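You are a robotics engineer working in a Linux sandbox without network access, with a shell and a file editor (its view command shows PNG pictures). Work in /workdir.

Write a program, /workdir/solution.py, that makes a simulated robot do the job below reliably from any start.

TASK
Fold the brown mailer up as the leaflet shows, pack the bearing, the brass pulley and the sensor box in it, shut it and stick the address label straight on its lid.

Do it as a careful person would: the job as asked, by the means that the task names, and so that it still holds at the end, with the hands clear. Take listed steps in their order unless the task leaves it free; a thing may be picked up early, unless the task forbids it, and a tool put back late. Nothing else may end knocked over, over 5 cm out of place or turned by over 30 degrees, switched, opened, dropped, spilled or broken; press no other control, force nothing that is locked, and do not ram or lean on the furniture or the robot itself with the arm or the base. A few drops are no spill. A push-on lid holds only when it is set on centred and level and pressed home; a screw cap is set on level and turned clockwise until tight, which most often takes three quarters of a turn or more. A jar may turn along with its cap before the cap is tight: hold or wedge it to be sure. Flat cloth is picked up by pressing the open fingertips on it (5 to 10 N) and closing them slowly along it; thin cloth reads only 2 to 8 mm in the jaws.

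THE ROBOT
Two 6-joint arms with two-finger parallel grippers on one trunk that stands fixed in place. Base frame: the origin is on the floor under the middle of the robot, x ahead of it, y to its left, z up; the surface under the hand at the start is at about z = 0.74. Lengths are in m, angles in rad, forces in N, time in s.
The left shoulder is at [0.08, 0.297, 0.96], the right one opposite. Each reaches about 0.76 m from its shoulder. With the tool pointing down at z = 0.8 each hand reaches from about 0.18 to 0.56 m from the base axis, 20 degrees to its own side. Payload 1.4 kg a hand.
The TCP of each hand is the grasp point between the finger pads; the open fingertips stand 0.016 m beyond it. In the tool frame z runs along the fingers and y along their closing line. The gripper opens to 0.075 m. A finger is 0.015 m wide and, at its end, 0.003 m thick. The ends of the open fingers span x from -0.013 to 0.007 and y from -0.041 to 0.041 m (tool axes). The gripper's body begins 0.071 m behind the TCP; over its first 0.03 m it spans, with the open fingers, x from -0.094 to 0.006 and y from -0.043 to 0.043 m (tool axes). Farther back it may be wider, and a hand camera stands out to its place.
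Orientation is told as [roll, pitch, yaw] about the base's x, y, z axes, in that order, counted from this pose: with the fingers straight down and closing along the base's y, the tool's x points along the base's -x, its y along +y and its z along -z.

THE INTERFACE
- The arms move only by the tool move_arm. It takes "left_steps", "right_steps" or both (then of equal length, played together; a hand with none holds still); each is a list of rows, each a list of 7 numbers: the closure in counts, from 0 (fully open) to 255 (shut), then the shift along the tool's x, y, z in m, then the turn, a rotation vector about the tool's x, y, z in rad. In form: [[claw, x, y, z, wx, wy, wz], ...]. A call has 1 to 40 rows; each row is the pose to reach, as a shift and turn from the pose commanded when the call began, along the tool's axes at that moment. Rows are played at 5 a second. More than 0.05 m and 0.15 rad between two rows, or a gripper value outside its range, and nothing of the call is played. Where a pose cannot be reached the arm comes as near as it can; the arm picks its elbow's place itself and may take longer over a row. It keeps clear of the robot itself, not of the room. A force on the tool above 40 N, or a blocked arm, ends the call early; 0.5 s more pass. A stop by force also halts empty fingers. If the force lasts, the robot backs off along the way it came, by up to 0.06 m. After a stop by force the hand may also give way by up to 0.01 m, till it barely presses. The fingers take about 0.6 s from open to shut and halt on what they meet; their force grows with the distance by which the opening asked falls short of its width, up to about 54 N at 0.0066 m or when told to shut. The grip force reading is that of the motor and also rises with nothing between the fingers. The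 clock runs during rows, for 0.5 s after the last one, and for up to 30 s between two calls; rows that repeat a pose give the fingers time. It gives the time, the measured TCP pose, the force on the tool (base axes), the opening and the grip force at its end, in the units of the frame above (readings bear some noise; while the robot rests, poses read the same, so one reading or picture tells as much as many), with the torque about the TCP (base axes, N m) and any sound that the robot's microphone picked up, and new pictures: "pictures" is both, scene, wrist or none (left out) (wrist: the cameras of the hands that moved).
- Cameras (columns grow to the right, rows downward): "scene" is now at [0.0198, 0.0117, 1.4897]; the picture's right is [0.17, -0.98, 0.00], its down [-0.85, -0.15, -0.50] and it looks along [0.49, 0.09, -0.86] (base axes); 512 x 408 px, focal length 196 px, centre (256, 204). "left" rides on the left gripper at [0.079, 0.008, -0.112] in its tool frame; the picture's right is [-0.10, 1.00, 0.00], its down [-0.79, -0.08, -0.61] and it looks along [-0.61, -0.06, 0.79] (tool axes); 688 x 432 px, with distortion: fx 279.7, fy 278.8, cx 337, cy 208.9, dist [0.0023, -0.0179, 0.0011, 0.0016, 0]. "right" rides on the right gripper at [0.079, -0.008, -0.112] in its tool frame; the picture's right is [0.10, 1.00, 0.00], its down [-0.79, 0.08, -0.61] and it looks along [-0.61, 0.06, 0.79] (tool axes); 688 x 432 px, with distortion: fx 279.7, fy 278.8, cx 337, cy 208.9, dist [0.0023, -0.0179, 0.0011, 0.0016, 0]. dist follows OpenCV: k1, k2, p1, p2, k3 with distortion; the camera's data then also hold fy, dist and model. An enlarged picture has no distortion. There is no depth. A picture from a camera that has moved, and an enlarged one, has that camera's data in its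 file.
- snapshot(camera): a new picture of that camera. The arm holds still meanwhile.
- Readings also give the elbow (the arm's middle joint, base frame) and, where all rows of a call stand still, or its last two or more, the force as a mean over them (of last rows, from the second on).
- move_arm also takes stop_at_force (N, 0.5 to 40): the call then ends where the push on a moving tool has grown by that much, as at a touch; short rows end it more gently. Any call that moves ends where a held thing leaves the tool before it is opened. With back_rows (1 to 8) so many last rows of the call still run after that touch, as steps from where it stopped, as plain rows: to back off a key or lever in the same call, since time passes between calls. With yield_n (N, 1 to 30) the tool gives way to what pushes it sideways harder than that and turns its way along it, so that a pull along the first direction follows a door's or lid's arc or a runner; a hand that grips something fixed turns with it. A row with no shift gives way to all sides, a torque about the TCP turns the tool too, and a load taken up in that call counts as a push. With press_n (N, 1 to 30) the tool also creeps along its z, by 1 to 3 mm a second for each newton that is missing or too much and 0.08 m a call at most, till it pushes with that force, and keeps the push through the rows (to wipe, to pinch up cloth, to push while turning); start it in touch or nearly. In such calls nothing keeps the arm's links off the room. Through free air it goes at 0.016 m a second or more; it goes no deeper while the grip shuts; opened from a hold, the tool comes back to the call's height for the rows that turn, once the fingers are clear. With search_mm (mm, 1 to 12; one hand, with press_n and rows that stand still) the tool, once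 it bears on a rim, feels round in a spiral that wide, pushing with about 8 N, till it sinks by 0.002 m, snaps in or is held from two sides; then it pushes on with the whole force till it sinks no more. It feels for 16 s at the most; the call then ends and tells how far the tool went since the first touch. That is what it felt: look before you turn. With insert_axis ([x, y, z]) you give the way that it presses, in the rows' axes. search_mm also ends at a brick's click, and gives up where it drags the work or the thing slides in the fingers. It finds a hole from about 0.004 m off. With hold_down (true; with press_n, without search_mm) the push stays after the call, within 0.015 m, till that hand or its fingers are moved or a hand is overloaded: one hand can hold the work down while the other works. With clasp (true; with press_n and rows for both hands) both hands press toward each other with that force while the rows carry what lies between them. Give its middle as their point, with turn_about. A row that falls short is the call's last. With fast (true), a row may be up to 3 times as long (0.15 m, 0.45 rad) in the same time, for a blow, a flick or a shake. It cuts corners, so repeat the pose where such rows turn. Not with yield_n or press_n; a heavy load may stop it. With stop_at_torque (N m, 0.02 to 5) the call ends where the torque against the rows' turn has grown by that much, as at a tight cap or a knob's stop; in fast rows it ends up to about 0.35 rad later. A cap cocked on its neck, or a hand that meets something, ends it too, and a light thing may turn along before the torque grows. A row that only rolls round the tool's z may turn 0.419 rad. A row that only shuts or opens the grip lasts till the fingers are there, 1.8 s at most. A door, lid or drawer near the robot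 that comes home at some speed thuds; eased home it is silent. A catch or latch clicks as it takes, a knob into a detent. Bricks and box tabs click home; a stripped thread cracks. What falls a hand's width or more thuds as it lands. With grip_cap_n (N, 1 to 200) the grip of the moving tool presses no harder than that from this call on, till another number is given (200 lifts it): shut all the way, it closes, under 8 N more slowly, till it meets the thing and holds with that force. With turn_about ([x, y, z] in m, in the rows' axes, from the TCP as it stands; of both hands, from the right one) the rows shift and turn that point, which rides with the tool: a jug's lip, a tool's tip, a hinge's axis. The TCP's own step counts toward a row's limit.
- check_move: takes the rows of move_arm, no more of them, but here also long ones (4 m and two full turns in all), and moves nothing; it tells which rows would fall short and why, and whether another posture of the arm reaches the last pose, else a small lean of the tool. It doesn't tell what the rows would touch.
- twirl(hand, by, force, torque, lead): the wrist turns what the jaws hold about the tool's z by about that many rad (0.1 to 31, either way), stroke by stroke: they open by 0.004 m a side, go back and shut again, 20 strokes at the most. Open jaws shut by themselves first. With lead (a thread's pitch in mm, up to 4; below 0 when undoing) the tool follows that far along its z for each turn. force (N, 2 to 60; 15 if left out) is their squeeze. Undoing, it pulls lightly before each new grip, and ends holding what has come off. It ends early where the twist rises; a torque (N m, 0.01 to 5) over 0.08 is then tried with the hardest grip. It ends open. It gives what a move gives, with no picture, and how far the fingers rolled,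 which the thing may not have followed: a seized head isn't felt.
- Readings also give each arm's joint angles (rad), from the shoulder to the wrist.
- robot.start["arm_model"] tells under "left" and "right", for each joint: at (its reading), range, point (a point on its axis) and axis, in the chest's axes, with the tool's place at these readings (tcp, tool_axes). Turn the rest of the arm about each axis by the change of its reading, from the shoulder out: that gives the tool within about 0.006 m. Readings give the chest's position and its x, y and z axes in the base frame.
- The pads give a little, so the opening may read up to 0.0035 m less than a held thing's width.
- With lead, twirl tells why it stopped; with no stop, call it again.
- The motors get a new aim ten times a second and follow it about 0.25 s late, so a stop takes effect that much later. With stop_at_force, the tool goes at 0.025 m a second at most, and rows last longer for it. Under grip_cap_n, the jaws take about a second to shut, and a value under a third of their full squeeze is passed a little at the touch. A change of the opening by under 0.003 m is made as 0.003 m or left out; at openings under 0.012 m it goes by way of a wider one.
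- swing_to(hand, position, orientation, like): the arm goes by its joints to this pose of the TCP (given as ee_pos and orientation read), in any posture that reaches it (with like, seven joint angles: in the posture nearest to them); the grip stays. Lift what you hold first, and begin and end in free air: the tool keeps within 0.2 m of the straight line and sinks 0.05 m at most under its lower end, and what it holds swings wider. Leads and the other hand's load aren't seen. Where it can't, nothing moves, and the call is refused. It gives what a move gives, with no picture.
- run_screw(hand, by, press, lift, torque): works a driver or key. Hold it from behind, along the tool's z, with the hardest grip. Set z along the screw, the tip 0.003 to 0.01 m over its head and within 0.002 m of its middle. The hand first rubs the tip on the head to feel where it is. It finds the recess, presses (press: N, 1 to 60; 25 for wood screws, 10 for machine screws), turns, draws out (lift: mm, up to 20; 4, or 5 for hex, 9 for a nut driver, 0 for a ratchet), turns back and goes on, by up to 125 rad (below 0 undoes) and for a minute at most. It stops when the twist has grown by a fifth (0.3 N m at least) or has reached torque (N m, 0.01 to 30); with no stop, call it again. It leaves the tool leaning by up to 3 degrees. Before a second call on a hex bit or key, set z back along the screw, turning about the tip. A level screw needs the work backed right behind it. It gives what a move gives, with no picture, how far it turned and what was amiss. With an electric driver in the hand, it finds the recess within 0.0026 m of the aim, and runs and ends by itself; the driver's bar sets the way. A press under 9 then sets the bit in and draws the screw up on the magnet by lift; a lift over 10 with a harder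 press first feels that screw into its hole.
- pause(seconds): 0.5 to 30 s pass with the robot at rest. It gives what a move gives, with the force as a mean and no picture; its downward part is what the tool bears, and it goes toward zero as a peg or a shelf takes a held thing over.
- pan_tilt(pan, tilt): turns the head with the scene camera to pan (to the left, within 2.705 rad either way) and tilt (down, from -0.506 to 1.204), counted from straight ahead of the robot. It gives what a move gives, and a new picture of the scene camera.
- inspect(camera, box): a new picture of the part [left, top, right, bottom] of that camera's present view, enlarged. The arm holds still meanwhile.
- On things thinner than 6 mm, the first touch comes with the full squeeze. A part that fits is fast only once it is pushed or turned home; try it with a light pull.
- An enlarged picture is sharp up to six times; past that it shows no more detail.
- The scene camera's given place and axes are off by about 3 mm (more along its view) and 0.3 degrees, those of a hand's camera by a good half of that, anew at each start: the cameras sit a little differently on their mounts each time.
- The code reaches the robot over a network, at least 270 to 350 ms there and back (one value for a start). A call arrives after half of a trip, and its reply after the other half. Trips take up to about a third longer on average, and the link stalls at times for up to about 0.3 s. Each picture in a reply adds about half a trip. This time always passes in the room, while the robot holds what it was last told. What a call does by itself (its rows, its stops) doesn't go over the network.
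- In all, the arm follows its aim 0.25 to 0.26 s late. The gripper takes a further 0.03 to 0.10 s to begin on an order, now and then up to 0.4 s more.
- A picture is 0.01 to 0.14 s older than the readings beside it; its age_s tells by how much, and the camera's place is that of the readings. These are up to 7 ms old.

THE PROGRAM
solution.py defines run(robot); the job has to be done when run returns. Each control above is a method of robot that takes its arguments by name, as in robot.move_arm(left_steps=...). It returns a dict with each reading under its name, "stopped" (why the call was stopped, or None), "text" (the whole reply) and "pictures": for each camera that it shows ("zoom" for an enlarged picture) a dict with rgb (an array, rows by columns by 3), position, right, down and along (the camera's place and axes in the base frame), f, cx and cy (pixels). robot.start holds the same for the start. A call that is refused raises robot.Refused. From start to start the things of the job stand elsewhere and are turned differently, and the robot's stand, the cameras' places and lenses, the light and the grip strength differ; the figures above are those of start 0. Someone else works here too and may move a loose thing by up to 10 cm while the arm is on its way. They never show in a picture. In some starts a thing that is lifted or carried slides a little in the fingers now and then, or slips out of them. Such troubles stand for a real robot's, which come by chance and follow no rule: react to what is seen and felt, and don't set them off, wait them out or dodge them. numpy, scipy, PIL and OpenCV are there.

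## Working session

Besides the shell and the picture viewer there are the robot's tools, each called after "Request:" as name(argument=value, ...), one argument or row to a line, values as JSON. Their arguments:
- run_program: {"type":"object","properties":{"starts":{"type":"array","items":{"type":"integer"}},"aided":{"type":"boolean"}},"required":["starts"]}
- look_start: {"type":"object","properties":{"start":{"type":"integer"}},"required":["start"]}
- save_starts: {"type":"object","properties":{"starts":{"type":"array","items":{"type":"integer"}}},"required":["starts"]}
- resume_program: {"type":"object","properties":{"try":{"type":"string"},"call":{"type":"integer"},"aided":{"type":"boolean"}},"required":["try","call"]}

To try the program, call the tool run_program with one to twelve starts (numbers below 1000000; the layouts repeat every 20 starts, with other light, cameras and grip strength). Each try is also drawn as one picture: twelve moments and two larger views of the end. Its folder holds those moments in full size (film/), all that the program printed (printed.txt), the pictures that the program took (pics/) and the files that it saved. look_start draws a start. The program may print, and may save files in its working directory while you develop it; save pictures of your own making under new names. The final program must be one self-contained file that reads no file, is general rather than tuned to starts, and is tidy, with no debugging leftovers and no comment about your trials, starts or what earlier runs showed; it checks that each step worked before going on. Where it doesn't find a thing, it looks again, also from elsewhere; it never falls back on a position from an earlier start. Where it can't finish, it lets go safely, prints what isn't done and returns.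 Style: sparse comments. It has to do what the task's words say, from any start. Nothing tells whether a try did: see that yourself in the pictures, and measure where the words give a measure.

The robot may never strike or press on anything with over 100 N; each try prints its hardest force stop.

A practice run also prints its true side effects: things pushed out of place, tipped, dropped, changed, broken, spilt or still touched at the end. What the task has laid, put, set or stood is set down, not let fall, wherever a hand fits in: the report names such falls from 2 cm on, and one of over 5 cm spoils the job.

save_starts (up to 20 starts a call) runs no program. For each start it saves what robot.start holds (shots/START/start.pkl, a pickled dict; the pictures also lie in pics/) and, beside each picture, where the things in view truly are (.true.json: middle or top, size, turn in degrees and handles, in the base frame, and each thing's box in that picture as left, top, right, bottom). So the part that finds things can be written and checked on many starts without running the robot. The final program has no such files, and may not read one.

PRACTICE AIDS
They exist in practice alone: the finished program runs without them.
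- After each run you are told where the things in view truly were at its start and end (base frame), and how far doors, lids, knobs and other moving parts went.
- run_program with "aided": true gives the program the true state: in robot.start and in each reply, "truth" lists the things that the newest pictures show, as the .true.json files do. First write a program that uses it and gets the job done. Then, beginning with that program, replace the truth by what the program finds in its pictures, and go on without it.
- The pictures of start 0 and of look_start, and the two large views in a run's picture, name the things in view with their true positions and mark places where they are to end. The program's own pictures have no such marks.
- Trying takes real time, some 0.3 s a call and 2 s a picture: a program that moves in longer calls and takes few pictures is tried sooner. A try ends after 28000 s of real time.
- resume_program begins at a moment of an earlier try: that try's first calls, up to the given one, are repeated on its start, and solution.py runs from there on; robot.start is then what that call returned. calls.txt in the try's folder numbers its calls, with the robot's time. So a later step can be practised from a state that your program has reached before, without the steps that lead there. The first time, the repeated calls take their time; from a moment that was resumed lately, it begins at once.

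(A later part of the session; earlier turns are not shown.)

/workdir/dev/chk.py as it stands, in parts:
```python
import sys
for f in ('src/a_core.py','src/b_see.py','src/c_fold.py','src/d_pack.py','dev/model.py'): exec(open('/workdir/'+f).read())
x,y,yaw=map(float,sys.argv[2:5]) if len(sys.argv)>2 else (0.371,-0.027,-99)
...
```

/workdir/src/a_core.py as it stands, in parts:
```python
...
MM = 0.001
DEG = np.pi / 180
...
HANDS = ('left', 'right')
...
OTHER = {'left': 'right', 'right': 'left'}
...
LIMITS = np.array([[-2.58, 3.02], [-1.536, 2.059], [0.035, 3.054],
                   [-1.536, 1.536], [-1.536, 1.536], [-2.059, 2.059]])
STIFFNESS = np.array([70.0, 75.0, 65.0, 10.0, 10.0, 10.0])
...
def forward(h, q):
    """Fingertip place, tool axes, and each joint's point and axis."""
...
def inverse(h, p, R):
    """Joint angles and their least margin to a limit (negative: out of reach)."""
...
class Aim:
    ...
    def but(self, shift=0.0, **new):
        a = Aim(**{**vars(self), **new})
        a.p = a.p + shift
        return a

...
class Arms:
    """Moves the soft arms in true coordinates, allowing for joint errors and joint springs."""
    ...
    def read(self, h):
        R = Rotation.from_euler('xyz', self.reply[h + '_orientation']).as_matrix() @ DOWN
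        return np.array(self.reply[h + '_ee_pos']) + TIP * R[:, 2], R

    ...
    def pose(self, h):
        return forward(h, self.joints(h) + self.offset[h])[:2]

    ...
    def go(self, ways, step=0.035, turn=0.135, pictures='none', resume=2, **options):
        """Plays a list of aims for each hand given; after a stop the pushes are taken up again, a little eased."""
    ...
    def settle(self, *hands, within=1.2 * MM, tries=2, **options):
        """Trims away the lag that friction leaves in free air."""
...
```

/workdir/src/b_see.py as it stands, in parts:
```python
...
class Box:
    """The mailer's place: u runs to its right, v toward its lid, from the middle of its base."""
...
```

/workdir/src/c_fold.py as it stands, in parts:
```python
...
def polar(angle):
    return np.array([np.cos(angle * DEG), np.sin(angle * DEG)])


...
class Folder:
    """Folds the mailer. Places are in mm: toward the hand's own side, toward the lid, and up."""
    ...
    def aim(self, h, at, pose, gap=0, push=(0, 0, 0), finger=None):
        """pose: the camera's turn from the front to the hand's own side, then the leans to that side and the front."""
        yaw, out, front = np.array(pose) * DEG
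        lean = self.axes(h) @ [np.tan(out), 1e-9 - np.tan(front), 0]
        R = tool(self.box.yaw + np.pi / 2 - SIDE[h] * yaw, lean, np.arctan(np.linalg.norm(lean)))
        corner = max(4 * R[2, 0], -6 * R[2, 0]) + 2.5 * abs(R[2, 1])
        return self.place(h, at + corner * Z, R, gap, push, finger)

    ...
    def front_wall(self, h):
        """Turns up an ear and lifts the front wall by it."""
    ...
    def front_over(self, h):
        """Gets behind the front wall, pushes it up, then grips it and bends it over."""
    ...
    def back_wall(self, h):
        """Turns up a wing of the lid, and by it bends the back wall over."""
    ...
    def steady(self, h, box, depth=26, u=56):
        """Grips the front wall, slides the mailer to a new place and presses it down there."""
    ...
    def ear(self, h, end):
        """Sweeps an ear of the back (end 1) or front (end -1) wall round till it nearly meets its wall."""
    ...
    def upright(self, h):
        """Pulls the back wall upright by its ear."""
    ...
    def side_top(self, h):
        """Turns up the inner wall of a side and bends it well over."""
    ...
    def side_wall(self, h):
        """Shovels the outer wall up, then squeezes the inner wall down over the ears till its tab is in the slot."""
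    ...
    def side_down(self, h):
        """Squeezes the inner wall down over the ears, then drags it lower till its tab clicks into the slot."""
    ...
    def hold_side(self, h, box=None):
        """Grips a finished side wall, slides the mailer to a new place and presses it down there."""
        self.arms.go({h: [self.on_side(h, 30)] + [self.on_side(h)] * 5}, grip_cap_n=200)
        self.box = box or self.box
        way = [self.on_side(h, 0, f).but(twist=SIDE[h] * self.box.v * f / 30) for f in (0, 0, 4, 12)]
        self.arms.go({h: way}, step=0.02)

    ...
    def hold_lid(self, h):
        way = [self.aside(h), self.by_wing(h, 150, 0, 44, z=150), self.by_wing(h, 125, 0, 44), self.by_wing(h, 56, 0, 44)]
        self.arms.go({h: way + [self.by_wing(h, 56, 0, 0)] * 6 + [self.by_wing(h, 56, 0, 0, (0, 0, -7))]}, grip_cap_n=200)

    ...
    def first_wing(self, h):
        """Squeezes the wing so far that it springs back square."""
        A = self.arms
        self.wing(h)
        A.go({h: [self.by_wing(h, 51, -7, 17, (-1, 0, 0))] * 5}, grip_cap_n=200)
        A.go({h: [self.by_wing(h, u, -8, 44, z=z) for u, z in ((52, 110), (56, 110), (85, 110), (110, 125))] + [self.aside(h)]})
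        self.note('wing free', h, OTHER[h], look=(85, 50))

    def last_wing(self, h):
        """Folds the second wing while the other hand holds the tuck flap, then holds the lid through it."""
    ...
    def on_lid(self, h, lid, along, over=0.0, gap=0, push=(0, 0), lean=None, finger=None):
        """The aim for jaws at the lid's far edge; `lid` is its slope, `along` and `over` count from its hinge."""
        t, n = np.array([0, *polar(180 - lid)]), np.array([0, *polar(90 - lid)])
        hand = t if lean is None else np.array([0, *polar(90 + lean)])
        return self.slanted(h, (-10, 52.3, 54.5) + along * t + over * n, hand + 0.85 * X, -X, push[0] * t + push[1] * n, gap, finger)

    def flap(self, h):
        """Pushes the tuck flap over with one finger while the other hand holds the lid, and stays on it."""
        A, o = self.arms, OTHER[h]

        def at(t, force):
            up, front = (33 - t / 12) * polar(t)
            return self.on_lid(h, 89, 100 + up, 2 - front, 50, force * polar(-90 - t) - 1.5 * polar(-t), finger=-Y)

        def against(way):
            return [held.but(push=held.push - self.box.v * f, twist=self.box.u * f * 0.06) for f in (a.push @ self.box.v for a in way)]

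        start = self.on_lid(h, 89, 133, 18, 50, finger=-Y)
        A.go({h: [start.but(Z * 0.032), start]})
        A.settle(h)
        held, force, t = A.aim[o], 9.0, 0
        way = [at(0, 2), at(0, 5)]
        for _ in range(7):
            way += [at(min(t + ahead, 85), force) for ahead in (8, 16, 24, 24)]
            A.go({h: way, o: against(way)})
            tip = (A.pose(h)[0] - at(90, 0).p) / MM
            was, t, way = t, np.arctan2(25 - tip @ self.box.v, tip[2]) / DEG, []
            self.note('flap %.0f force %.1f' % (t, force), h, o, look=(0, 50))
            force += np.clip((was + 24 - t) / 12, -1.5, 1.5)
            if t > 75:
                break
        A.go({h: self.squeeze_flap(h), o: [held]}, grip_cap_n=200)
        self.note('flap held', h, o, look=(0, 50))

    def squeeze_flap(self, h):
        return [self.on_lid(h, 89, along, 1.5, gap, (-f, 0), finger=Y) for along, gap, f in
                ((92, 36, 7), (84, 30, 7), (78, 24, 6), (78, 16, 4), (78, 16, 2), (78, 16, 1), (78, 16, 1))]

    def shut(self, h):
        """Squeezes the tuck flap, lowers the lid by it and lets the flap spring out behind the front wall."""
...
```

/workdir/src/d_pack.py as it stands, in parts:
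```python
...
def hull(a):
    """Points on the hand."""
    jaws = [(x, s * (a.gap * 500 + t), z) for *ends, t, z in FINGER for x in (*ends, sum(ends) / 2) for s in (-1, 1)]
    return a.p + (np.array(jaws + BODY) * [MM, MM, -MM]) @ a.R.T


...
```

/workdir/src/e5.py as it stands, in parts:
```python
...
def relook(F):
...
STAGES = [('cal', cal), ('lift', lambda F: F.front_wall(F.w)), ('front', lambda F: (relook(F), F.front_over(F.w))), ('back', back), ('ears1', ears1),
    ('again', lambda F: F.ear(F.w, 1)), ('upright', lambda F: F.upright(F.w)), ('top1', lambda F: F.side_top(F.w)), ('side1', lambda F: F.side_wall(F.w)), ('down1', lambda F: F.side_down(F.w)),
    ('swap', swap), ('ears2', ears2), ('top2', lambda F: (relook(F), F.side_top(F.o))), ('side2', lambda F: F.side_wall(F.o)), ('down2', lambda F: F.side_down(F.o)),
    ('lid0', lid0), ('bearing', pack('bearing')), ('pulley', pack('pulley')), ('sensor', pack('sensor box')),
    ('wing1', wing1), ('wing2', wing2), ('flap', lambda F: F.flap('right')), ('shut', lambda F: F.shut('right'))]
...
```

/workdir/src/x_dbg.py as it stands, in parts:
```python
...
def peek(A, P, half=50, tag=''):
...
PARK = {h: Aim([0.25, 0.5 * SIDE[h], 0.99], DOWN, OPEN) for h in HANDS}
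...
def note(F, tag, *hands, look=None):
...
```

View /tmp/m.png

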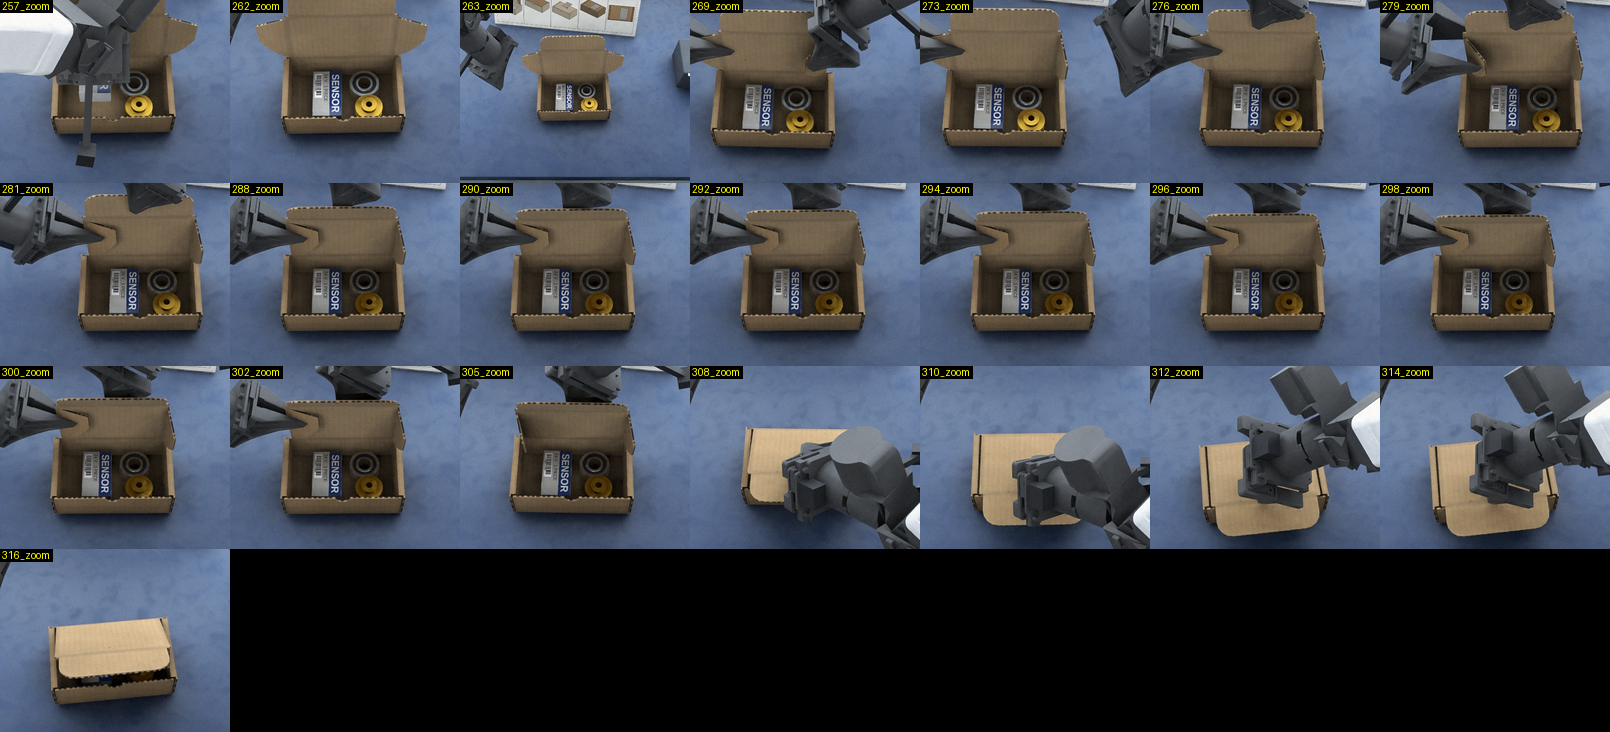

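```bash
cd /workdir; python3 - <<'E'
s=open('src/c_fold.py').read()
i=s.index("    def flap(self, h):"); j=s.index("    def squeeze_flap")
s=s[:i]+'''    def flap(self, h):
        """Pushes the tuck flap over with one finger while the other hand holds the lid, and stays on it."""
        A, o = self.arms, OTHER[h]
        held, rest = A.aim[o], A.pose(o)[0]
        force, t, r, give = 6.5, 0.0, 38.0, 0.0

        def at(angle, force):
            up, front = r * polar(angle)
            return self.on_lid(h, 89, 100 + up, 3 - front - give, 54, force * polar(-90 - angle), finger=-Y)

        def against(way):
            return [held.but(push=held.push - self.box.v * f, twist=self.box.u * f * 0.06) for f in (a.push @ self.box.v for a in way)]

        start = self.on_lid(h, 89, 100 + r, 18, 54, finger=-Y)
        A.go({h: [start.but(Z * 0.032), start]})
        A.settle(h)
        way = [at(0, 2), at(0, 4.5)]
        for _ in range(14):
            way += [at(t + ahead, force) for ahead in (6, 12, 12)]
            A.go({h: way, o: against(way)})
            give = np.clip(2 * (rest - A.pose(o)[0]) @ self.box.v / MM, -6, 10)
            tip = (A.pose(h)[0] - self.on_lid(h, 89, 100, 3 - give, 54, finger=-Y).p) / MM
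            tip = np.array([tip[2], -tip @ self.box.v - 0.3 * force])
            was, t, way = t, np.arctan2(tip[1], tip[0]) / DEG, []
            r = np.clip(np.linalg.norm(tip), 33, 38)
            self.note('flap %.0f r %.0f give %.0f force %.1f' % (t, np.linalg.norm(tip), give, force), h, o, look=(0, 50))
            force = min(force + np.clip((was + 13 - t) / 8, -1.2, 1.5), 15)
            if t > 78:
                break
        A.go({h: self.squeeze_flap(h), o: [held]}, grip_cap_n=200)
        self.note('flap held', h, o, look=(0, 50))

'''+s[j:]
s=s.replace("((92, 36, 7), (84, 30, 7)","((96, 42, 7), (91, 36, 7), (84, 30, 7)")
open('src/c_fold.py','w').write(s)
E
./mk e5
```

```text
smoke ok: == after shut call 251 real 12
```

Request:
resume_program(
  try="080_start1",
  call=230,
  aided=true,
)

```text
start 1: the program ran to its end; ended at 544 s after 31 calls; force stops 0; side effects: none; picture: runs/081_start1/film.png
truly, at the start (base frame, m): brown mailer middle [0.371, -0.027, 0.741], turned -99.0 degrees; bearing middle [0.399, 0.262, 0.749], turned -117.0 degrees; brown mailer inside top [0.375, -0.028, 0.743], turned -99.0 degrees; brass pulley middle [0.486, 0.278, 0.753], turned -111.0 degrees; sensor box middle [0.547, 0.114, 0.753], turned 149.0 degrees; address label middle [0.46, -0.329, 0.815], turned -91.0 degrees; brown mailer right front ear middle [0.278, -0.121, 0.741], turned to -0.0 degrees (shut 90.0, open 0.0); brown mailer right outer wall middle [0.353, -0.141, 0.741], turned to -0.0 degrees (shut 90.0, open 0.0); brown mailer right wall top middle [0.348, -0.17, 0.741], turned to -0.0 degrees (shut 90.0, open 0.0); brown mailer front wall middle [0.294, -0.015, 0.741], turned to 0.0 degrees (shut 90.0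, open 0.0); brown mailer right inner wall middle [0.343, -0.199, 0.741], turned to -0.0 degrees (shut 90.0, open 0.0); brown mailer right back ear middle [0.43, -0.145, 0.741], turned to 0.0 degrees (shut 90.0, open 0.0); brown mailer left front ear middle [0.313, 0.091, 0.741], turned to -0.0 degrees (shut 90.0, open 0.0); brown mailer back wall middle [0.448, -0.04, 0.741], turned to -0.0 degrees (shut 90.0, open 0.0); brown mailer left inner wall middle [0.399, 0.144, 0.741], turned to -0.0 degrees (shut 90.0, open 0.0); brown mailer left wall top middle [0.394, 0.116, 0.741], turned to -0.0 degrees (shut 90.0, open 0.0)
truly, at the end (base frame, m): brown mailer middle [0.405, 0.004, 0.741], turned -88.0 degrees; bearing middle [0.43, -0.03, 0.752], turned -112.0 degrees; brown mailer inside top [0.409, 0.004, 0.743], turned -88.0 degrees; brass pulley middle [0.388, -0.038, 0.756], turned -110.0 degrees; sensor box middle [0.407, 0.029, 0.756], turned -178.0 degrees; address label middle [0.46, -0.329, 0.815], turned -91.0 degrees; brown mailer left wall top middle [0.402, 0.089, 0.795], turned to 84.6 degrees (shut 90.0, open 0.0); brown mailer left lid wing middle [0.399, 0.076, 0.789], turned to 103.3 degrees (shut 90.0, open 0.0); brown mailer left outer wall middle [0.402, 0.092, 0.768], turned to 89.5 degrees (shut 90.0, open 0.0); brown mailer left inner wall middle [0.402, 0.085, 0.769], turned to 94.6 degrees (shut 90.0, open 0.0); brown mailer right wall top middle [0.409, -0.082, 0.795], turned to 85.9 degrees (shut 90.0, open 0.0); brown mailer right lid wing middle [0.405, -0.074, 0.788], turned to 88.3 degrees (shut 90.0, open 0.0); brown mailer lid middle [0.407, 0.004, 0.807], turned to 74.7 degrees (shut 90.0, open 0.0); brown mailer right outer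 wall middle [0.409, -0.085, 0.768], turned to 89.5 degrees (shut 90.0, open 0.0); brown mailer right inner wall middle [0.408, -0.078, 0.769], turned to 93.3 degrees (shut 90.0, open 0.0); brown mailer tuck flap middle [0.358, 0.002, 0.796], turned to 100.8 degrees (shut 90.0, open 0.0)
truly, parts that move: brown mailer right front ear turns from 90 (shut) to 0 (open) degrees: -0 at the start, -0 to -0 on the way, -0 at the end; brown mailer right outer wall turns from 90 (shut) to 0 (open) degrees: -0 at the start, -0 to 89.5 on the way, 89.5 at the end; brown mailer right wall top turns from 90 (shut) to 0 (open) degrees: -0 at the start, -0 to 86 on the way, 85.9 at the end; brown mailer front wall turns from 90 (shut) to 0 (open) degrees: 0 at the start, 0 to 89.5 on the way, 89.3 at the end; brown mailer right inner wall turns from 90 (shut) to 0 (open) degrees: -0 at the start, -0 to 93.3 on the way, 93.3 at the end; brown mailer right back ear turns from 90 (shut) to 0 (open) degrees: 0 at the start, 0 to 89.4 on the way, 89.4 at the end; brown mailer left front ear turns from 90 (shut) to 0 (open) degrees: -0 at the start, -0 to 89.4 on the way, 89.4 at the end; brown mailer back wall turns from 90 (shut) to 0 (open) degrees: -0 at the start, -0 to 91.5 on the way, 91.5 at the end
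```

```bash
cd /workdir; cat > lq <<'E'
#!/bin/bash
/workdir/lg $1 | sed 's/bw=[^ ]* //; s/[lr][io]w=[0-9]* //g; s/[lr]wt=[0-9]*//g; s/[lr][fb]e=[0-9]* //g; s/, 0.741\]/]/; s/tilt 0//; s/(L [0-9.]*)//' | tr -s ' '
E
chmod +x lq; ./lq 081; ./wz 081 a 8 0.4
```

```text
## 081_start1
resumed wing2 mismatch 0.0002 496.2 496.2
234 [502] flap 19 r 37 give -2 force 6.5: r [-11 69 187] err [-1 -3 -2] gap 54 F [-2 7 2] l [ 51 48 104] err [-1 -4 -5] gap 5 F [ 0 -7 7]
 fw=90 llw=172 rlw=78 tf=14 | [0.409, 0.008] yaw -89.0 
237 [505] flap 19 r 37 give -0 force 5.8: r [-11 67 187] err [-1 4 4] gap 54 F [0 4 3] l [ 51 47 104] err [-1 -4 -5] gap 5 F [-1 -7 7]
 fw=90 llw=172 lid=2.4 rlw=78 tf=14 | [0.409, 0.008] yaw -89.0 
239 [507] flap 29 r 37 give -1 force 7.3: r [-12 61 184] err [-2 0 1] gap 54 F [0 8 5] l [ 51 47 104] err [-1 -4 -5] gap 6 F [ 0 -6 8]
 fw=90 llw=172 lid=2.6 rlw=78 tf=27 | [0.409, 0.008] yaw -89.0 
241 [509] flap 55 r 36 give -0 force 7.6: r [-12 49 172] err [-2 -7 -7] gap 54 F [-2 6 5] l [ 51 47 104] err [-1 -4 -5] gap 6 F [ 0 -5 6]
 fw=90 llw=172 lid=2.7 rlw=78 tf=60 | [0.409, 0.008] yaw -89.0 
243 [511] flap 82 r 34 give 1 force 6.4: r [-10 44 157] err [ 0 -4 -9] gap 54 F [0 3 4] l [ 51 46 104] err [-1 -5 -5] gap 6 F [-1 -4 7]
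 fw=90 llw=172 lid=2.9 rlw=78 tf=91 | [0.409, 0.008] yaw -89.0 
245 [514] flap held: r [ -8 43 133] err [ 2 -1 4] gap 16 F [0 0 1] l [ 51 46 104] err [-1 -6 -5] gap 5 F [-1 -1 6]
 llw=172 lid=2.3 rlw=78 tf=150 | [0.409, 0.008] yaw -89.0 
== after flap call 247 real 256
248 [522] flap squeezed: r [ -7 42 133] err [ 3 -2 4] gap 17 F [ 1 -2 1]
 llw=168 lid=2.4 rlw=78 tf=150 | [0.409, 0.007] yaw -89.0 
250 [526] lowered: r [-10 -19 94] err [ 0 -5 1] gap 17 F [-1 1 3]
 fw=90 llw=167 lid=54 rlw=88 tf=149 | [0.406, 0.004] yaw -88.0 
252 [529] entered: r [ -9 -36 68] err [ 1 -6 2] gap 23 F [ 0 -1 1]
 fw=90 llw=144 lid=76 rlw=88 tf=127 | [0.404, 0.003] yaw -87.0 
254 [532] unrolled: r [ -3 -56 60] err [ 7 -5 -5] gap 56 F [-1 -1 2]
 fw=89 llw=103 lid=87 rlw=89 tf=93 | [0.405, 0.003] yaw -88.0 
256 [534] home: r [ -2 -59 50] err [ 8 -6 3] gap 56 F [ 4 -2 18]
 fw=89 llw=103 lid=92 rlw=89 tf=91 | [0.404, 0.003] yaw -88.0 
258 [539] off: r [165 -22 188] err [ 0 -2 -1] gap 0 F [-1 -1 -2]
 llw=103 lid=75 rlw=88 tf=101 | [0.405, 0.004] yaw -88.0 
== after shut call 260 real 330
```

View /tmp/m.png

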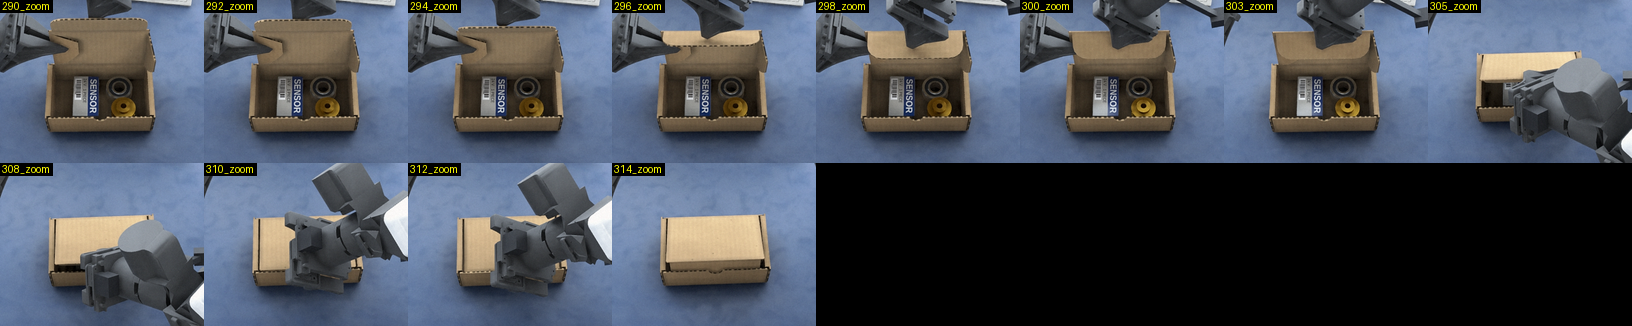

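```bash
cd /workdir; ./lg 070 | tail -13; ./lg 081 | tail -9; grep -h "lid turns\|tuck flap turns" runs/081*/printed.txt | head; python3 - <<'E'
import json,glob
for r in ('070','081'):
    f=sorted(glob.glob('/workdir/runs/%s*/pics/*zoom.true.json'%r))[-1:]
    for x in f:
        for t in json.load(open(x))['things']:
            if 'lid' in t['name'] or 'flap' in t['name']: print(r,t)
E
ls runs/081_start1/pics | tail -5; tail -5 runs/081_start1/printed.txt
```

```text
180 [401] flap squeezed: r [ 1 41 124] err [11 -3 -5] gap 18 F [ 1 -2 0]
 bw=90.3 llw=172 low=90 lwt=85 lid=2.1 rbe=89 riw=93 rlw=86 rwt=86 tf=155 | [0.405, 0.015, 0.742] yaw -89.0 tilt 0 (L 92.9)
182 [405] lowered: r [ -4 -16 89] err [ 6 -2 -4] gap 17 F [0 3 2]
 bw=91.5 fw=90 llw=172 lid=53 rfe=89 riw=93 rlw=88 row=90 rwt=86 tf=155 | [0.401, 0.016, 0.741] yaw -88.0 tilt 0 (L 144.7)
184 [408] entered: r [ -7 -33 69] err [ 3 -2 3] gap 23 F [1 0 5]
 bw=91.5 fw=90 llw=163 lid=73 rfe=89 riw=93 rlw=88 row=90 rwt=86 tf=143 | [0.397, 0.018, 0.741] yaw -87.0 tilt 0 (L 164.3)
186 [411] unrolled: r [ -7 -53 67] err [ 3 -2 2] gap 56 F [ 0 -1 2]
 bw=91.4 fw=89 llw=103 lid=78 rfe=89 riw=93 rlw=88 row=90 rwt=86 tf=99 | [0.376, 0.02, 0.741] yaw -89.0 tilt 0 (L 169.0)
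188 [413] home: r [ -3 -60 53] err [ 7 -6 5] gap 55 F [ 4 -4 19]
 bw=91.3 fw=89 llw=103 lid=92 rfe=89 riw=93 rlw=89 row=90 rwt=86 tf=94 | [0.372, 0.016, 0.741] yaw -89.0 tilt 0
190 [418] off: r [165 -19 190] err [0 1 1] gap 0 F [ 1 -3 -1]
 bw=91.2 liw=95 llw=103 low=90 lwt=85 lid=91 riw=93 rlw=89 row=90 rwt=86 | [0.376, 0.019, 0.741] yaw -89.0 tilt 0
== after shut call 192 real 173
252 [529] entered: r [ -9 -36 68] err [ 1 -6 2] gap 23 F [ 0 -1 1]
 bw=91.5 fw=90 liw=95 llw=144 lwt=85 lid=76 riw=93 rlw=88 rwt=86 tf=127 | [0.404, 0.003, 0.741] yaw -87.0 tilt 0 (L 167.4)
254 [532] unrolled: r [ -3 -56 60] err [ 7 -5 -5] gap 56 F [-1 -1 2]
 fw=89 lfe=89 llw=103 lwt=85 lid=87 riw=93 rlw=89 row=90 rwt=86 tf=93 | [0.405, 0.003, 0.741] yaw -88.0 tilt 0
256 [534] home: r [ -2 -59 50] err [ 8 -6 3] gap 56 F [ 4 -2 18]
 fw=89 liw=95 llw=103 lwt=85 lid=92 riw=93 rlw=89 row=90 rwt=86 tf=91 | [0.404, 0.003, 0.741] yaw -88.0 tilt 0
258 [539] off: r [165 -22 188] err [ 0 -2 -1] gap 0 F [-1 -1 -2]
 liw=95 llw=103 low=90 lwt=85 lid=75 riw=93 rlw=88 row=90 rwt=86 tf=101 | [0.405, 0.004, 0.741] yaw -88.0 tilt 0 (L 165.6)
== after shut call 260 real 330
312_zoom.png
314_zoom.json
314_zoom.png
316_scene.json
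316_scene.png
```

```bash
cd /workdir; cat >> src/e5.py <<'E'


def fine(F, tag):
    r = peek(F.arms, F.box.at(0, 0, 30), 42, tag)
    print('     ', ' '.join('%s=%.1f' % (''.join(w[0] for w in t['name'].split()[2:]), t['now']) for t in r['truth'] if 'now' in t))


def presses(F):
    A, h = F.arms, 'right'
    relook(F)
    for u, v, f, hold in ((0, -36, 6, 1), (0, -36, 14, 1), (0, -36, 14, 12), (-30, -10, 14, 1), (45, -36, 22, 1)):
        a = F.aim(h, (u, v, 51), (90, 25, 5))
        A.go({h: [a.but(Z * z * MM) for z in (70, 45, 35, 28, 22, 16, 11, 7, 3.5, 0)] + [a.but(push=-Z * k) for k in (2, 4, f)]})
        print(u, v, f, hold, [l for l in A.reply['text'].split('\n') if 'sound' in l or 'heard' in l or 'click' in l]); F.note('pressed', h)
        A.robot.pause(seconds=hold); fine(F, 'held')
        A.go({h: [a.but(push=-Z * k) for k in (f / 2, 2, 0)] + [a.but(Z * z * MM) for z in (3, 6, 10, 15, 20, 30, 40, 70)]})
        print([l for l in A.reply['text'].split('\n') if 'sound' in l or 'heard' in l or 'click' in l]); fine(F, 'free')


STAGES.insert([n for n, _ in STAGES].index('shut') + 1, ('presses', presses))
LAST = 'presses'
E
./mk e5
```

```text
smoke ok: == after presses call 278 real 11
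```

Request:
resume_program(
  try="081_start1",
  call=260,
  aided=true,
)

```text
start 1: the program ran to its end; ended at 611 s after 29 calls; force stops 0; side effects: none; picture: runs/082_start1/film.png
truly, at the start (base frame, m): brown mailer middle [0.371, -0.027, 0.741], turned -99.0 degrees; bearing middle [0.399, 0.262, 0.749], turned -117.0 degrees; brown mailer inside top [0.375, -0.028, 0.743], turned -99.0 degrees; brass pulley middle [0.486, 0.278, 0.753], turned -111.0 degrees; sensor box middle [0.547, 0.114, 0.753], turned 149.0 degrees; address label middle [0.46, -0.329, 0.815], turned -91.0 degrees; brown mailer right front ear middle [0.278, -0.121, 0.741], turned to -0.0 degrees (shut 90.0, open 0.0); brown mailer right outer wall middle [0.353, -0.141, 0.741], turned to -0.0 degrees (shut 90.0, open 0.0); brown mailer right wall top middle [0.348, -0.17, 0.741], turned to -0.0 degrees (shut 90.0, open 0.0); brown mailer front wall middle [0.294, -0.015, 0.741], turned to 0.0 degrees (shut 90.0, open 0.0); brown mailer right inner wall middle [0.343, -0.199, 0.741], turned to -0.0 degrees (shut 90.0, open 0.0); brown mailer right back ear middle [0.43, -0.145, 0.741], turned to 0.0 degrees (shut 90.0, open 0.0); brown mailer left front ear middle [0.313, 0.091, 0.741], turned to -0.0 degrees (shut 90.0, open 0.0); brown mailer back wall middle [0.448, -0.04, 0.741], turned to -0.0 degrees (shut 90.0, open 0.0); brown mailer left inner wall middle [0.399, 0.144, 0.741], turned to -0.0 degrees (shut 90.0, open 0.0); brown mailer left wall top middle [0.394, 0.116, 0.741], turned to -0.0 degrees (shut 90.0, open 0.0)
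truly, at the end (base frame, m): brown mailer middle [0.405, 0.004, 0.741], turned -88.0 degrees; bearing middle [0.43, -0.03, 0.752], turned -112.0 degrees; brown mailer inside top [0.409, 0.004, 0.743], turned -88.0 degrees; brass pulley middle [0.388, -0.038, 0.756], turned -110.0 degrees; sensor box middle [0.407, 0.029, 0.756], turned -178.0 degrees; brown mailer right wall top middle [0.409, -0.082, 0.795], turned to 85.8 degrees (shut 90.0, open 0.0); brown mailer lid middle [0.406, 0.004, 0.792], turned to 91.1 degrees (shut 90.0, open 0.0); brown mailer right front ear middle [0.379, -0.083, 0.767], turned to 89.4 degrees (shut 90.0, open 0.0); brown mailer right lid wing middle [0.409, -0.074, 0.773], turned to 88.8 degrees (shut 90.0, open 0.0); brown mailer right inner wall middle [0.408, -0.078, 0.769], turned to 93.4 degrees (shut 90.0, open 0.0); brown mailer right outer wall middle [0.409, -0.085, 0.768], turned to 89.5 degrees (shut 90.0, open 0.0); brown mailer front wall middle [0.353, 0.002, 0.768], turned to 89.3 degrees (shut 90.0, open 0.0); brown mailer tuck flap middle [0.357, 0.002, 0.767], turned to 88.6 degrees (shut 90.0, open 0.0); brown mailer left wall top middle [0.402, 0.089, 0.795], turned to 84.6 degrees (shut 90.0, open 0.0); brown mailer right back ear middle [0.437, -0.08, 0.766], turned to 89.4 degrees (shut 90.0, open 0.0); brown mailer left outer wall middle [0.402, 0.092, 0.768], turned to 89.5 degrees (shut 90.0, open 0.0)
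truly, parts that move: brown mailer right front ear turns from 90 (shut) to 0 (open) degrees: -0 at the start, -0 to 89.4 on the way, 89.4 at the end; brown mailer right outer wall turns from 90 (shut) to 0 (open) degrees: -0 at the start, -0 to 89.5 on the way, 89.5 at the end; brown mailer right wall top turns from 90 (shut) to 0 (open) degrees: -0 at the start, -0 to 85.9 on the way, 85.8 at the end; brown mailer front wall turns from 90 (shut) to 0 (open) degrees: 0 at the start, 0 to 89.5 on the way, 89.3 at the end; brown mailer right inner wall turns from 90 (shut) to 0 (open) degrees: -0 at the start, -0 to 93.4 on the way, 93.4 at the end; brown mailer right back ear turns from 90 (shut) to 0 (open) degrees: 0 at the start, 0 to 89.4 on the way, 89.4 at the end; brown mailer left front ear turns from 90 (shut) to 0 (open) degrees: -0 at the start, -0 to 89.4 on the way, 89.4 at the end; brown mailer back wall turns from 90 (shut) to 0 (open) degrees: -0 at the start, -0 to 91.5 on the way, 91.2 at the end
```

```bash
cd /workdir; ./lg 082 | grep -v "^ held\|^ free"
```

```text
## 082_start1
resumed shut mismatch 0.0003 540.6 540.6
 relook lfe=89 liw=95 llw=103 low=90 lwt=85 lid=75 rfe=89 rlw=88 row=90 rwt=86 | [0.405, 0.004, 0.741] yaw -88.0 tilt 0 (fw 89.4) (L 165.6)
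 box [0.405 0.004] -87.7
0 -36 6 1 []
263 [547] pressed: r [ 3 -36 55] err [3 0 4] gap 0 F [-2 1 6]
 fw=89.3 tf=89.1 l=91.5 rwt=85.9 rfe=89.4 rlw=88.8 riw=93.3 row=89.5 bw=91.2 llw=103.3
[]
 l=91.2 fw=89.3 tf=89.1 rwt=85.9 lwt=84.6 rlw=88.8 rfe=89.4 riw=93.3 low=89.5 row=89.5
0 -36 14 1 []
268 [557] pressed: r [ 3 -37 52] err [ 3 -1 1] gap 0 F [-2 0 17]
 fw=89.3 tf=89.0 l=91.5 rwt=85.9 rlw=88.8 rfe=89.4 riw=93.3 row=89.5 llw=103.3 bw=91.2
[]
 l=91.1 fw=89.3 tf=89.0 rwt=85.9 lwt=84.6 rlw=88.8 rfe=89.4 riw=93.3 low=89.5 row=89.5
0 -36 14 12 []
273 [567] pressed: r [ 1 -39 52] err [ 1 -3 2] gap 0 F [-2 2 16]
 fw=89.3 tf=88.8 l=91.5 rwt=85.9 rfe=89.4 rlw=88.8 riw=93.3 row=89.5 llw=103.3 bw=91.2
[]
 l=91.2 fw=89.3 tf=88.8 rwt=85.9 lwt=84.6 rlw=88.8 rfe=89.4 riw=93.3 low=89.5 row=89.5
-30 -10 14 1 []
278 [589] pressed: r [-27 -12 52] err [ 3 -2 1] gap 0 F [ 1 -2 14]
 l=91.5 tf=88.7 fw=89.3 llw=103.3 lwt=84.6 liw=94.6 bw=91.2 lfe=89.4 low=89.5 rlw=88.8
[]
 l=91.2 lwt=84.6 tf=88.7 fw=89.3 llw=103.3 liw=94.6 bw=91.1 lfe=89.4 low=89.5 rwt=85.9
45 -36 22 1 []
283 [600] pressed: r [ 50 -42 49] err [ 5 -6 -2] gap 0 F [-2 0 25]
 rfe=89.4 rwt=85.9 rlw=88.8 riw=93.3 row=89.5 fw=89.3 tf=88.7 l=91.5 rbe=89.4 bw=91.2
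[]
 rwt=85.8 l=91.1 rfe=89.4 rlw=88.8 riw=93.4 row=89.5 fw=89.3 tf=88.6 lwt=84.6 rbe=89.4
== after presses call 288 real 255
```

```bash
cd /workdir; python3 dev/lay.py > /dev/null; python3 -c "
from PIL import Image
im=Image.open('/tmp/lay.png'); print(im.size)"
```

```text
(1760, 1335)
```

View /tmp/lay.png

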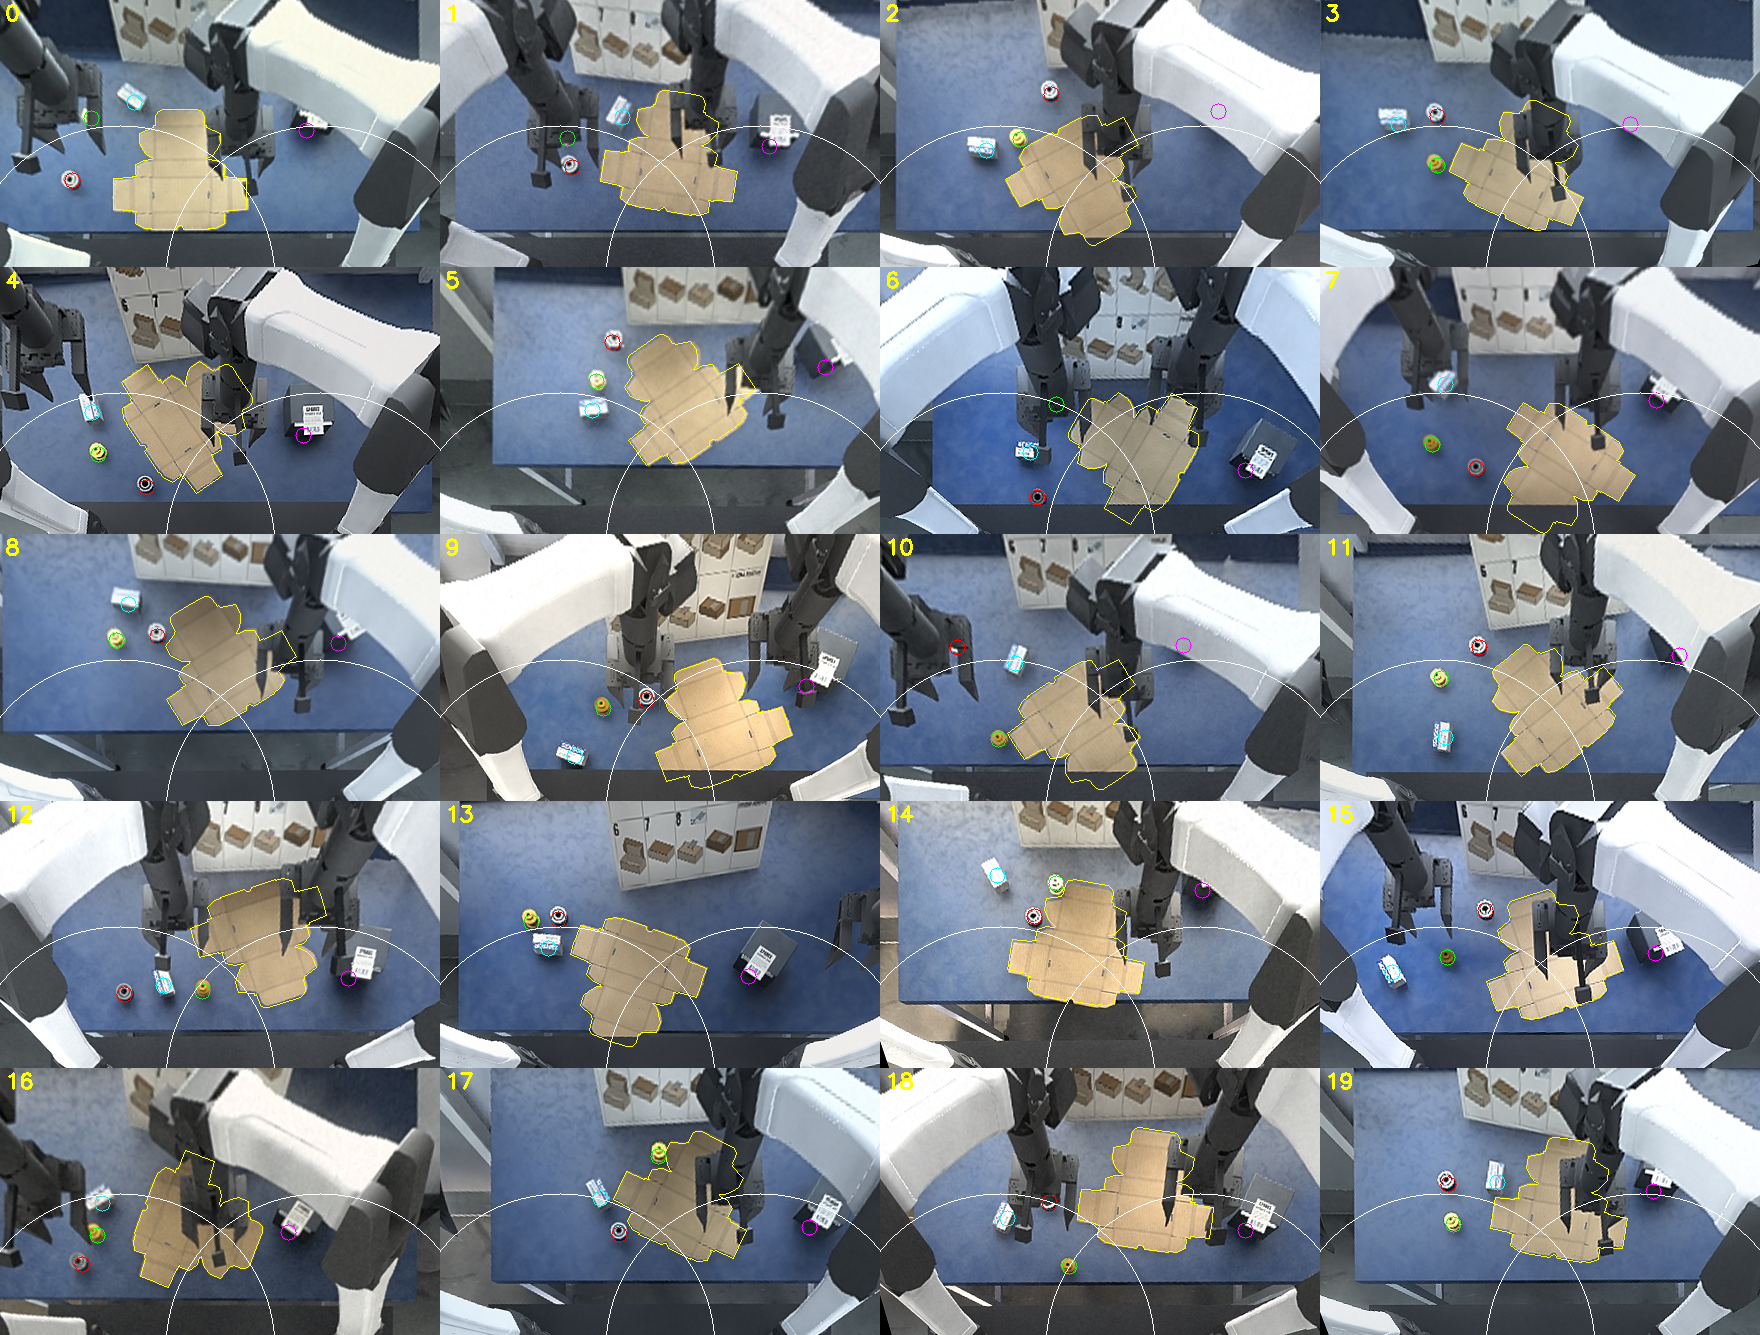

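```bash
cd /workdir; cat > dev/reach.py <<'E'
import sys
for f in ('src/a_core.py','src/b_see.py','src/c_fold.py','src/d_pack.py','dev/model.py'): exec(open('/workdir/'+f).read())
class Light(Mock):
    def go(self,ways,step=0.035,turn=0.135,pictures='none',**o):
        for h,way in ways.items():
            for a in way:
                q=inverse(h,a.p,a.R); self.aim[h]=a
                _,_,points,axes=forward(h,q[0]); load=np.cross(axes,a.p-points)@a.push+axes@a.twist; qq=q[0]+load/STIFFNESS
                m=min(q[1],(qq-LIMITS[:,0]).min(),(LIMITS[:,1]-qq).min()); j=np.argmin(np.minimum(qq-LIMITS[:,0],LIMITS[:,1]-qq))
                self.m=min(self.m,(m,h[0]+(str(j+1) if m>-9 and abs(m-min(qq[j]-LIMITS[j,0],LIMITS[j,1]-qq[j]))<0.08 else 'x')))
                P=hull(a); self.x=min(self.x,P[:,0][(abs(P[:,1])<0.25)].min(initial=9)); self.P[h].append(P)
        self.clicked=True
    def gap(self,h): return 0
def trial(fn,x,y,yaw=-90):
    box=Box((x,y),yaw*DEG); A=Light(box); A.m=(9,''); A.x=9; A.P={h:[] for h in HANDS}; F=Folder(A,box); F.note=lambda *a,**k:None; F.touched=lambda h:None
    fn(F); return A
R,L='right','left'
ST={'front':lambda F:(F.front_wall(R),F.front_over(R)),'back':lambda F:(F.arms.go({L:F.hold(L,36,-24,(50,32,-4),21)}),F.back_wall(R)),
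    'ears':lambda F:(F.steady(L,F.box),F.ear(R,1),F.ear(R,-1),F.upright(R)),'side':lambda F:(F.steady(L,F.box),F.side_top(R),F.side_wall(R),F.side_down(R)),
    'holdL':lambda F:F.hold_side(L),
    'lid':lambda F:(F.hold_lid(L),F.first_wing(R),F.last_wing(L),F.flap(R),F.shut(R))}
if __name__=='__main__':
  for n,fn in ST.items():
    A=trial(fn,0.38,0.04); o=n
    for h in HANDS:
        if A.P[h]:
            P=np.vstack(A.P[h]); Q=(P-A.box.centre)@A.box.R*1000
            o+=' | %s out(z<85) %d out(z<32) %d back %d front %d'%(h[0],abs(Q[Q[:,2]<85,0]).max(),abs(Q[Q[:,2]<32,0]).max(initial=0),Q[:,1].max(),Q[:,1].min())
    print(o)
    ys=(-0.12,-0.08,-0.04,0,0.04,0.08,0.12,0.16)
    print('     ',' '.join('%9.2f'%y for y in ys))
    for x in ((0.34,0.37,0.40) if n in('front','back') else (0.38,0.41,0.44)):
        r=[trial(fn,x,y) for y in ys]
        print('%.2f '%x,' '.join('%6d %s'%(A.m[0]*100,A.m[1]) for A in r),' minx %d'%(r[4].x*1000))
E
python3 dev/reach.py
```

```text
front | l out(z<85) 182 out(z<32) 57 back 75 front -128 | r out(z<85) 238 out(z<32) 219 back 162 front -181
          -0.12     -0.08     -0.04      0.00      0.04      0.08      0.12      0.16
0.34       2 r4      8 r4     14 r4     20 r4     27 r4     34 r4     36 r4     25 rx  minx 158
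0.37     -10 r4     -5 r4      0 r4      4 r4      9 r4     13 r4     12 r4      1 rx  minx 188
0.40     -26 r4    -22 r4    -18 r4    -15 r4    -14 r4    -24 r4    -14 r4    -21 rx  minx 218
back | l out(z<85) 241 out(z<32) 176 back 205 front -128 | r out(z<85) 234 out(z<32) 172 back 246 front -167
          -0.12     -0.08     -0.04      0.00      0.04      0.08      0.12      0.16
0.34     -22 r6      5 r6     13 r3     18 r3     26 r3     25 rx      6 rx    -13 rx  minx 172
0.37     -20 r6      2 r6     21 r6     29 r3     21 rx      5 rx    -12 rx    -31 rx  minx 202
0.40     -19 r6      0 r6     17 r6     13 rx      0 rx    -15 rx    -31 rx    -50 rx  minx 232
ears | l out(z<85) 222 out(z<32) 69 back 68 front -128 | r out(z<85) 275 out(z<32) 227 back 155 front -176
          -0.12     -0.08     -0.04      0.00      0.04      0.08      0.12      0.16
0.38      36 r3     36 r3     38 r3     41 r3     48 r3     51 l3     50 l3     46 rx  minx 203
0.41      47 r3     48 r3     50 r3     53 r3     59 r3     63 l3     54 rx     31 rx  minx 233
0.44      57 r5     61 r3     62 r3     65 r3     71 r5     58 rx     37 rx     15 rx  minx 263
side | l out(z<85) 222 out(z<32) 69 back 68 front -128 | r out(z<85) 248 out(z<32) 224 back 51 front -167
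          -0.12     -0.08     -0.04      0.00      0.04      0.08      0.12      0.16
0.38      58 r3     58 r3     60 r3     60 r3     54 l3     51 l3     50 l3     29 r4  minx 212
0.41      69 r5     71 r3     73 r3     72 l3     67 l3     63 r4     43 r4     16 rx  minx 242
0.44      70 r5     73 r5     76 l4     76 l4     72 r4     53 r4     29 rx      3 rx  minx 272
holdL | l out(z<85) 120 out(z<32) 102 back 40 front -163
          -0.12     -0.08     -0.04      0.00      0.04      0.08      0.12      0.16
0.38      92 l4    102 l4    105 l3     92 l3     80 l3     71 l3     64 l3     59 l3  minx 216
0.41      79 lx     98 l4    107 l4    103 l3     92 l3     83 l3     76 l3     71 l3  minx 246
0.44      63 lx     86 l4    102 l4    110 l4    104 l3     95 l3     89 l3     85 l3  minx 276
lid | l out(z<85) 259 out(z<32) 0 back 158 front -128 | r out(z<85) 137 out(z<32) 0 back 154 front -206
          -0.12     -0.08     -0.04      0.00      0.04      0.08      0.12      0.16
0.38     -26 l6    -14 l6      0 l6     15 l6     13 rx      0 rx    -16 rx    -34 rx  minx 173
0.41     -22 l6    -11 l6      2 l6      5 rx     -5 rx    -19 rx    -34 rx    -51 rx  minx 203
0.44     -19 l6     -7 l6     -6 rx    -14 rx    -25 rx    -38 rx    -52 rx    -68 rx  minx 233
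```

```bash
cd /workdir; cat > src/e9.py <<'E'


def run(robot):
    A = Arms(robot)
    A.go({h: [A.aim[h].but(Z * max(0, 0.99 - A.aim[h].p[2])), PARK[h]] for h in HANDS}, step=0.045)
    r = robot.pan_tilt(pan=0, tilt=1.1)
    T = {t['name']: t for t in r['truth']}
    pickle.dump(T, open('truth.pkl', 'wb'))
    for c in (130, 256, 382):
        robot.inspect(camera='scene', box=[c - 85, 140, c + 85, 276])
    for n in ('address label', 'bearing', 'brass pulley', 'sensor box'):
        if n in T:
            peek(A, np.array(T[n]['centre']), 42)
    peek(A, np.array([0.68, 0, 0.8]), 85)
    robot.pan_tilt(pan=2.5, tilt=-0.5)
E
./mk e9 2>&1 | tail -3
```

```text
smoke ok:       | [0.371, -0.027, 0.741] yaw -99.0 tilt 0 CLICK
```

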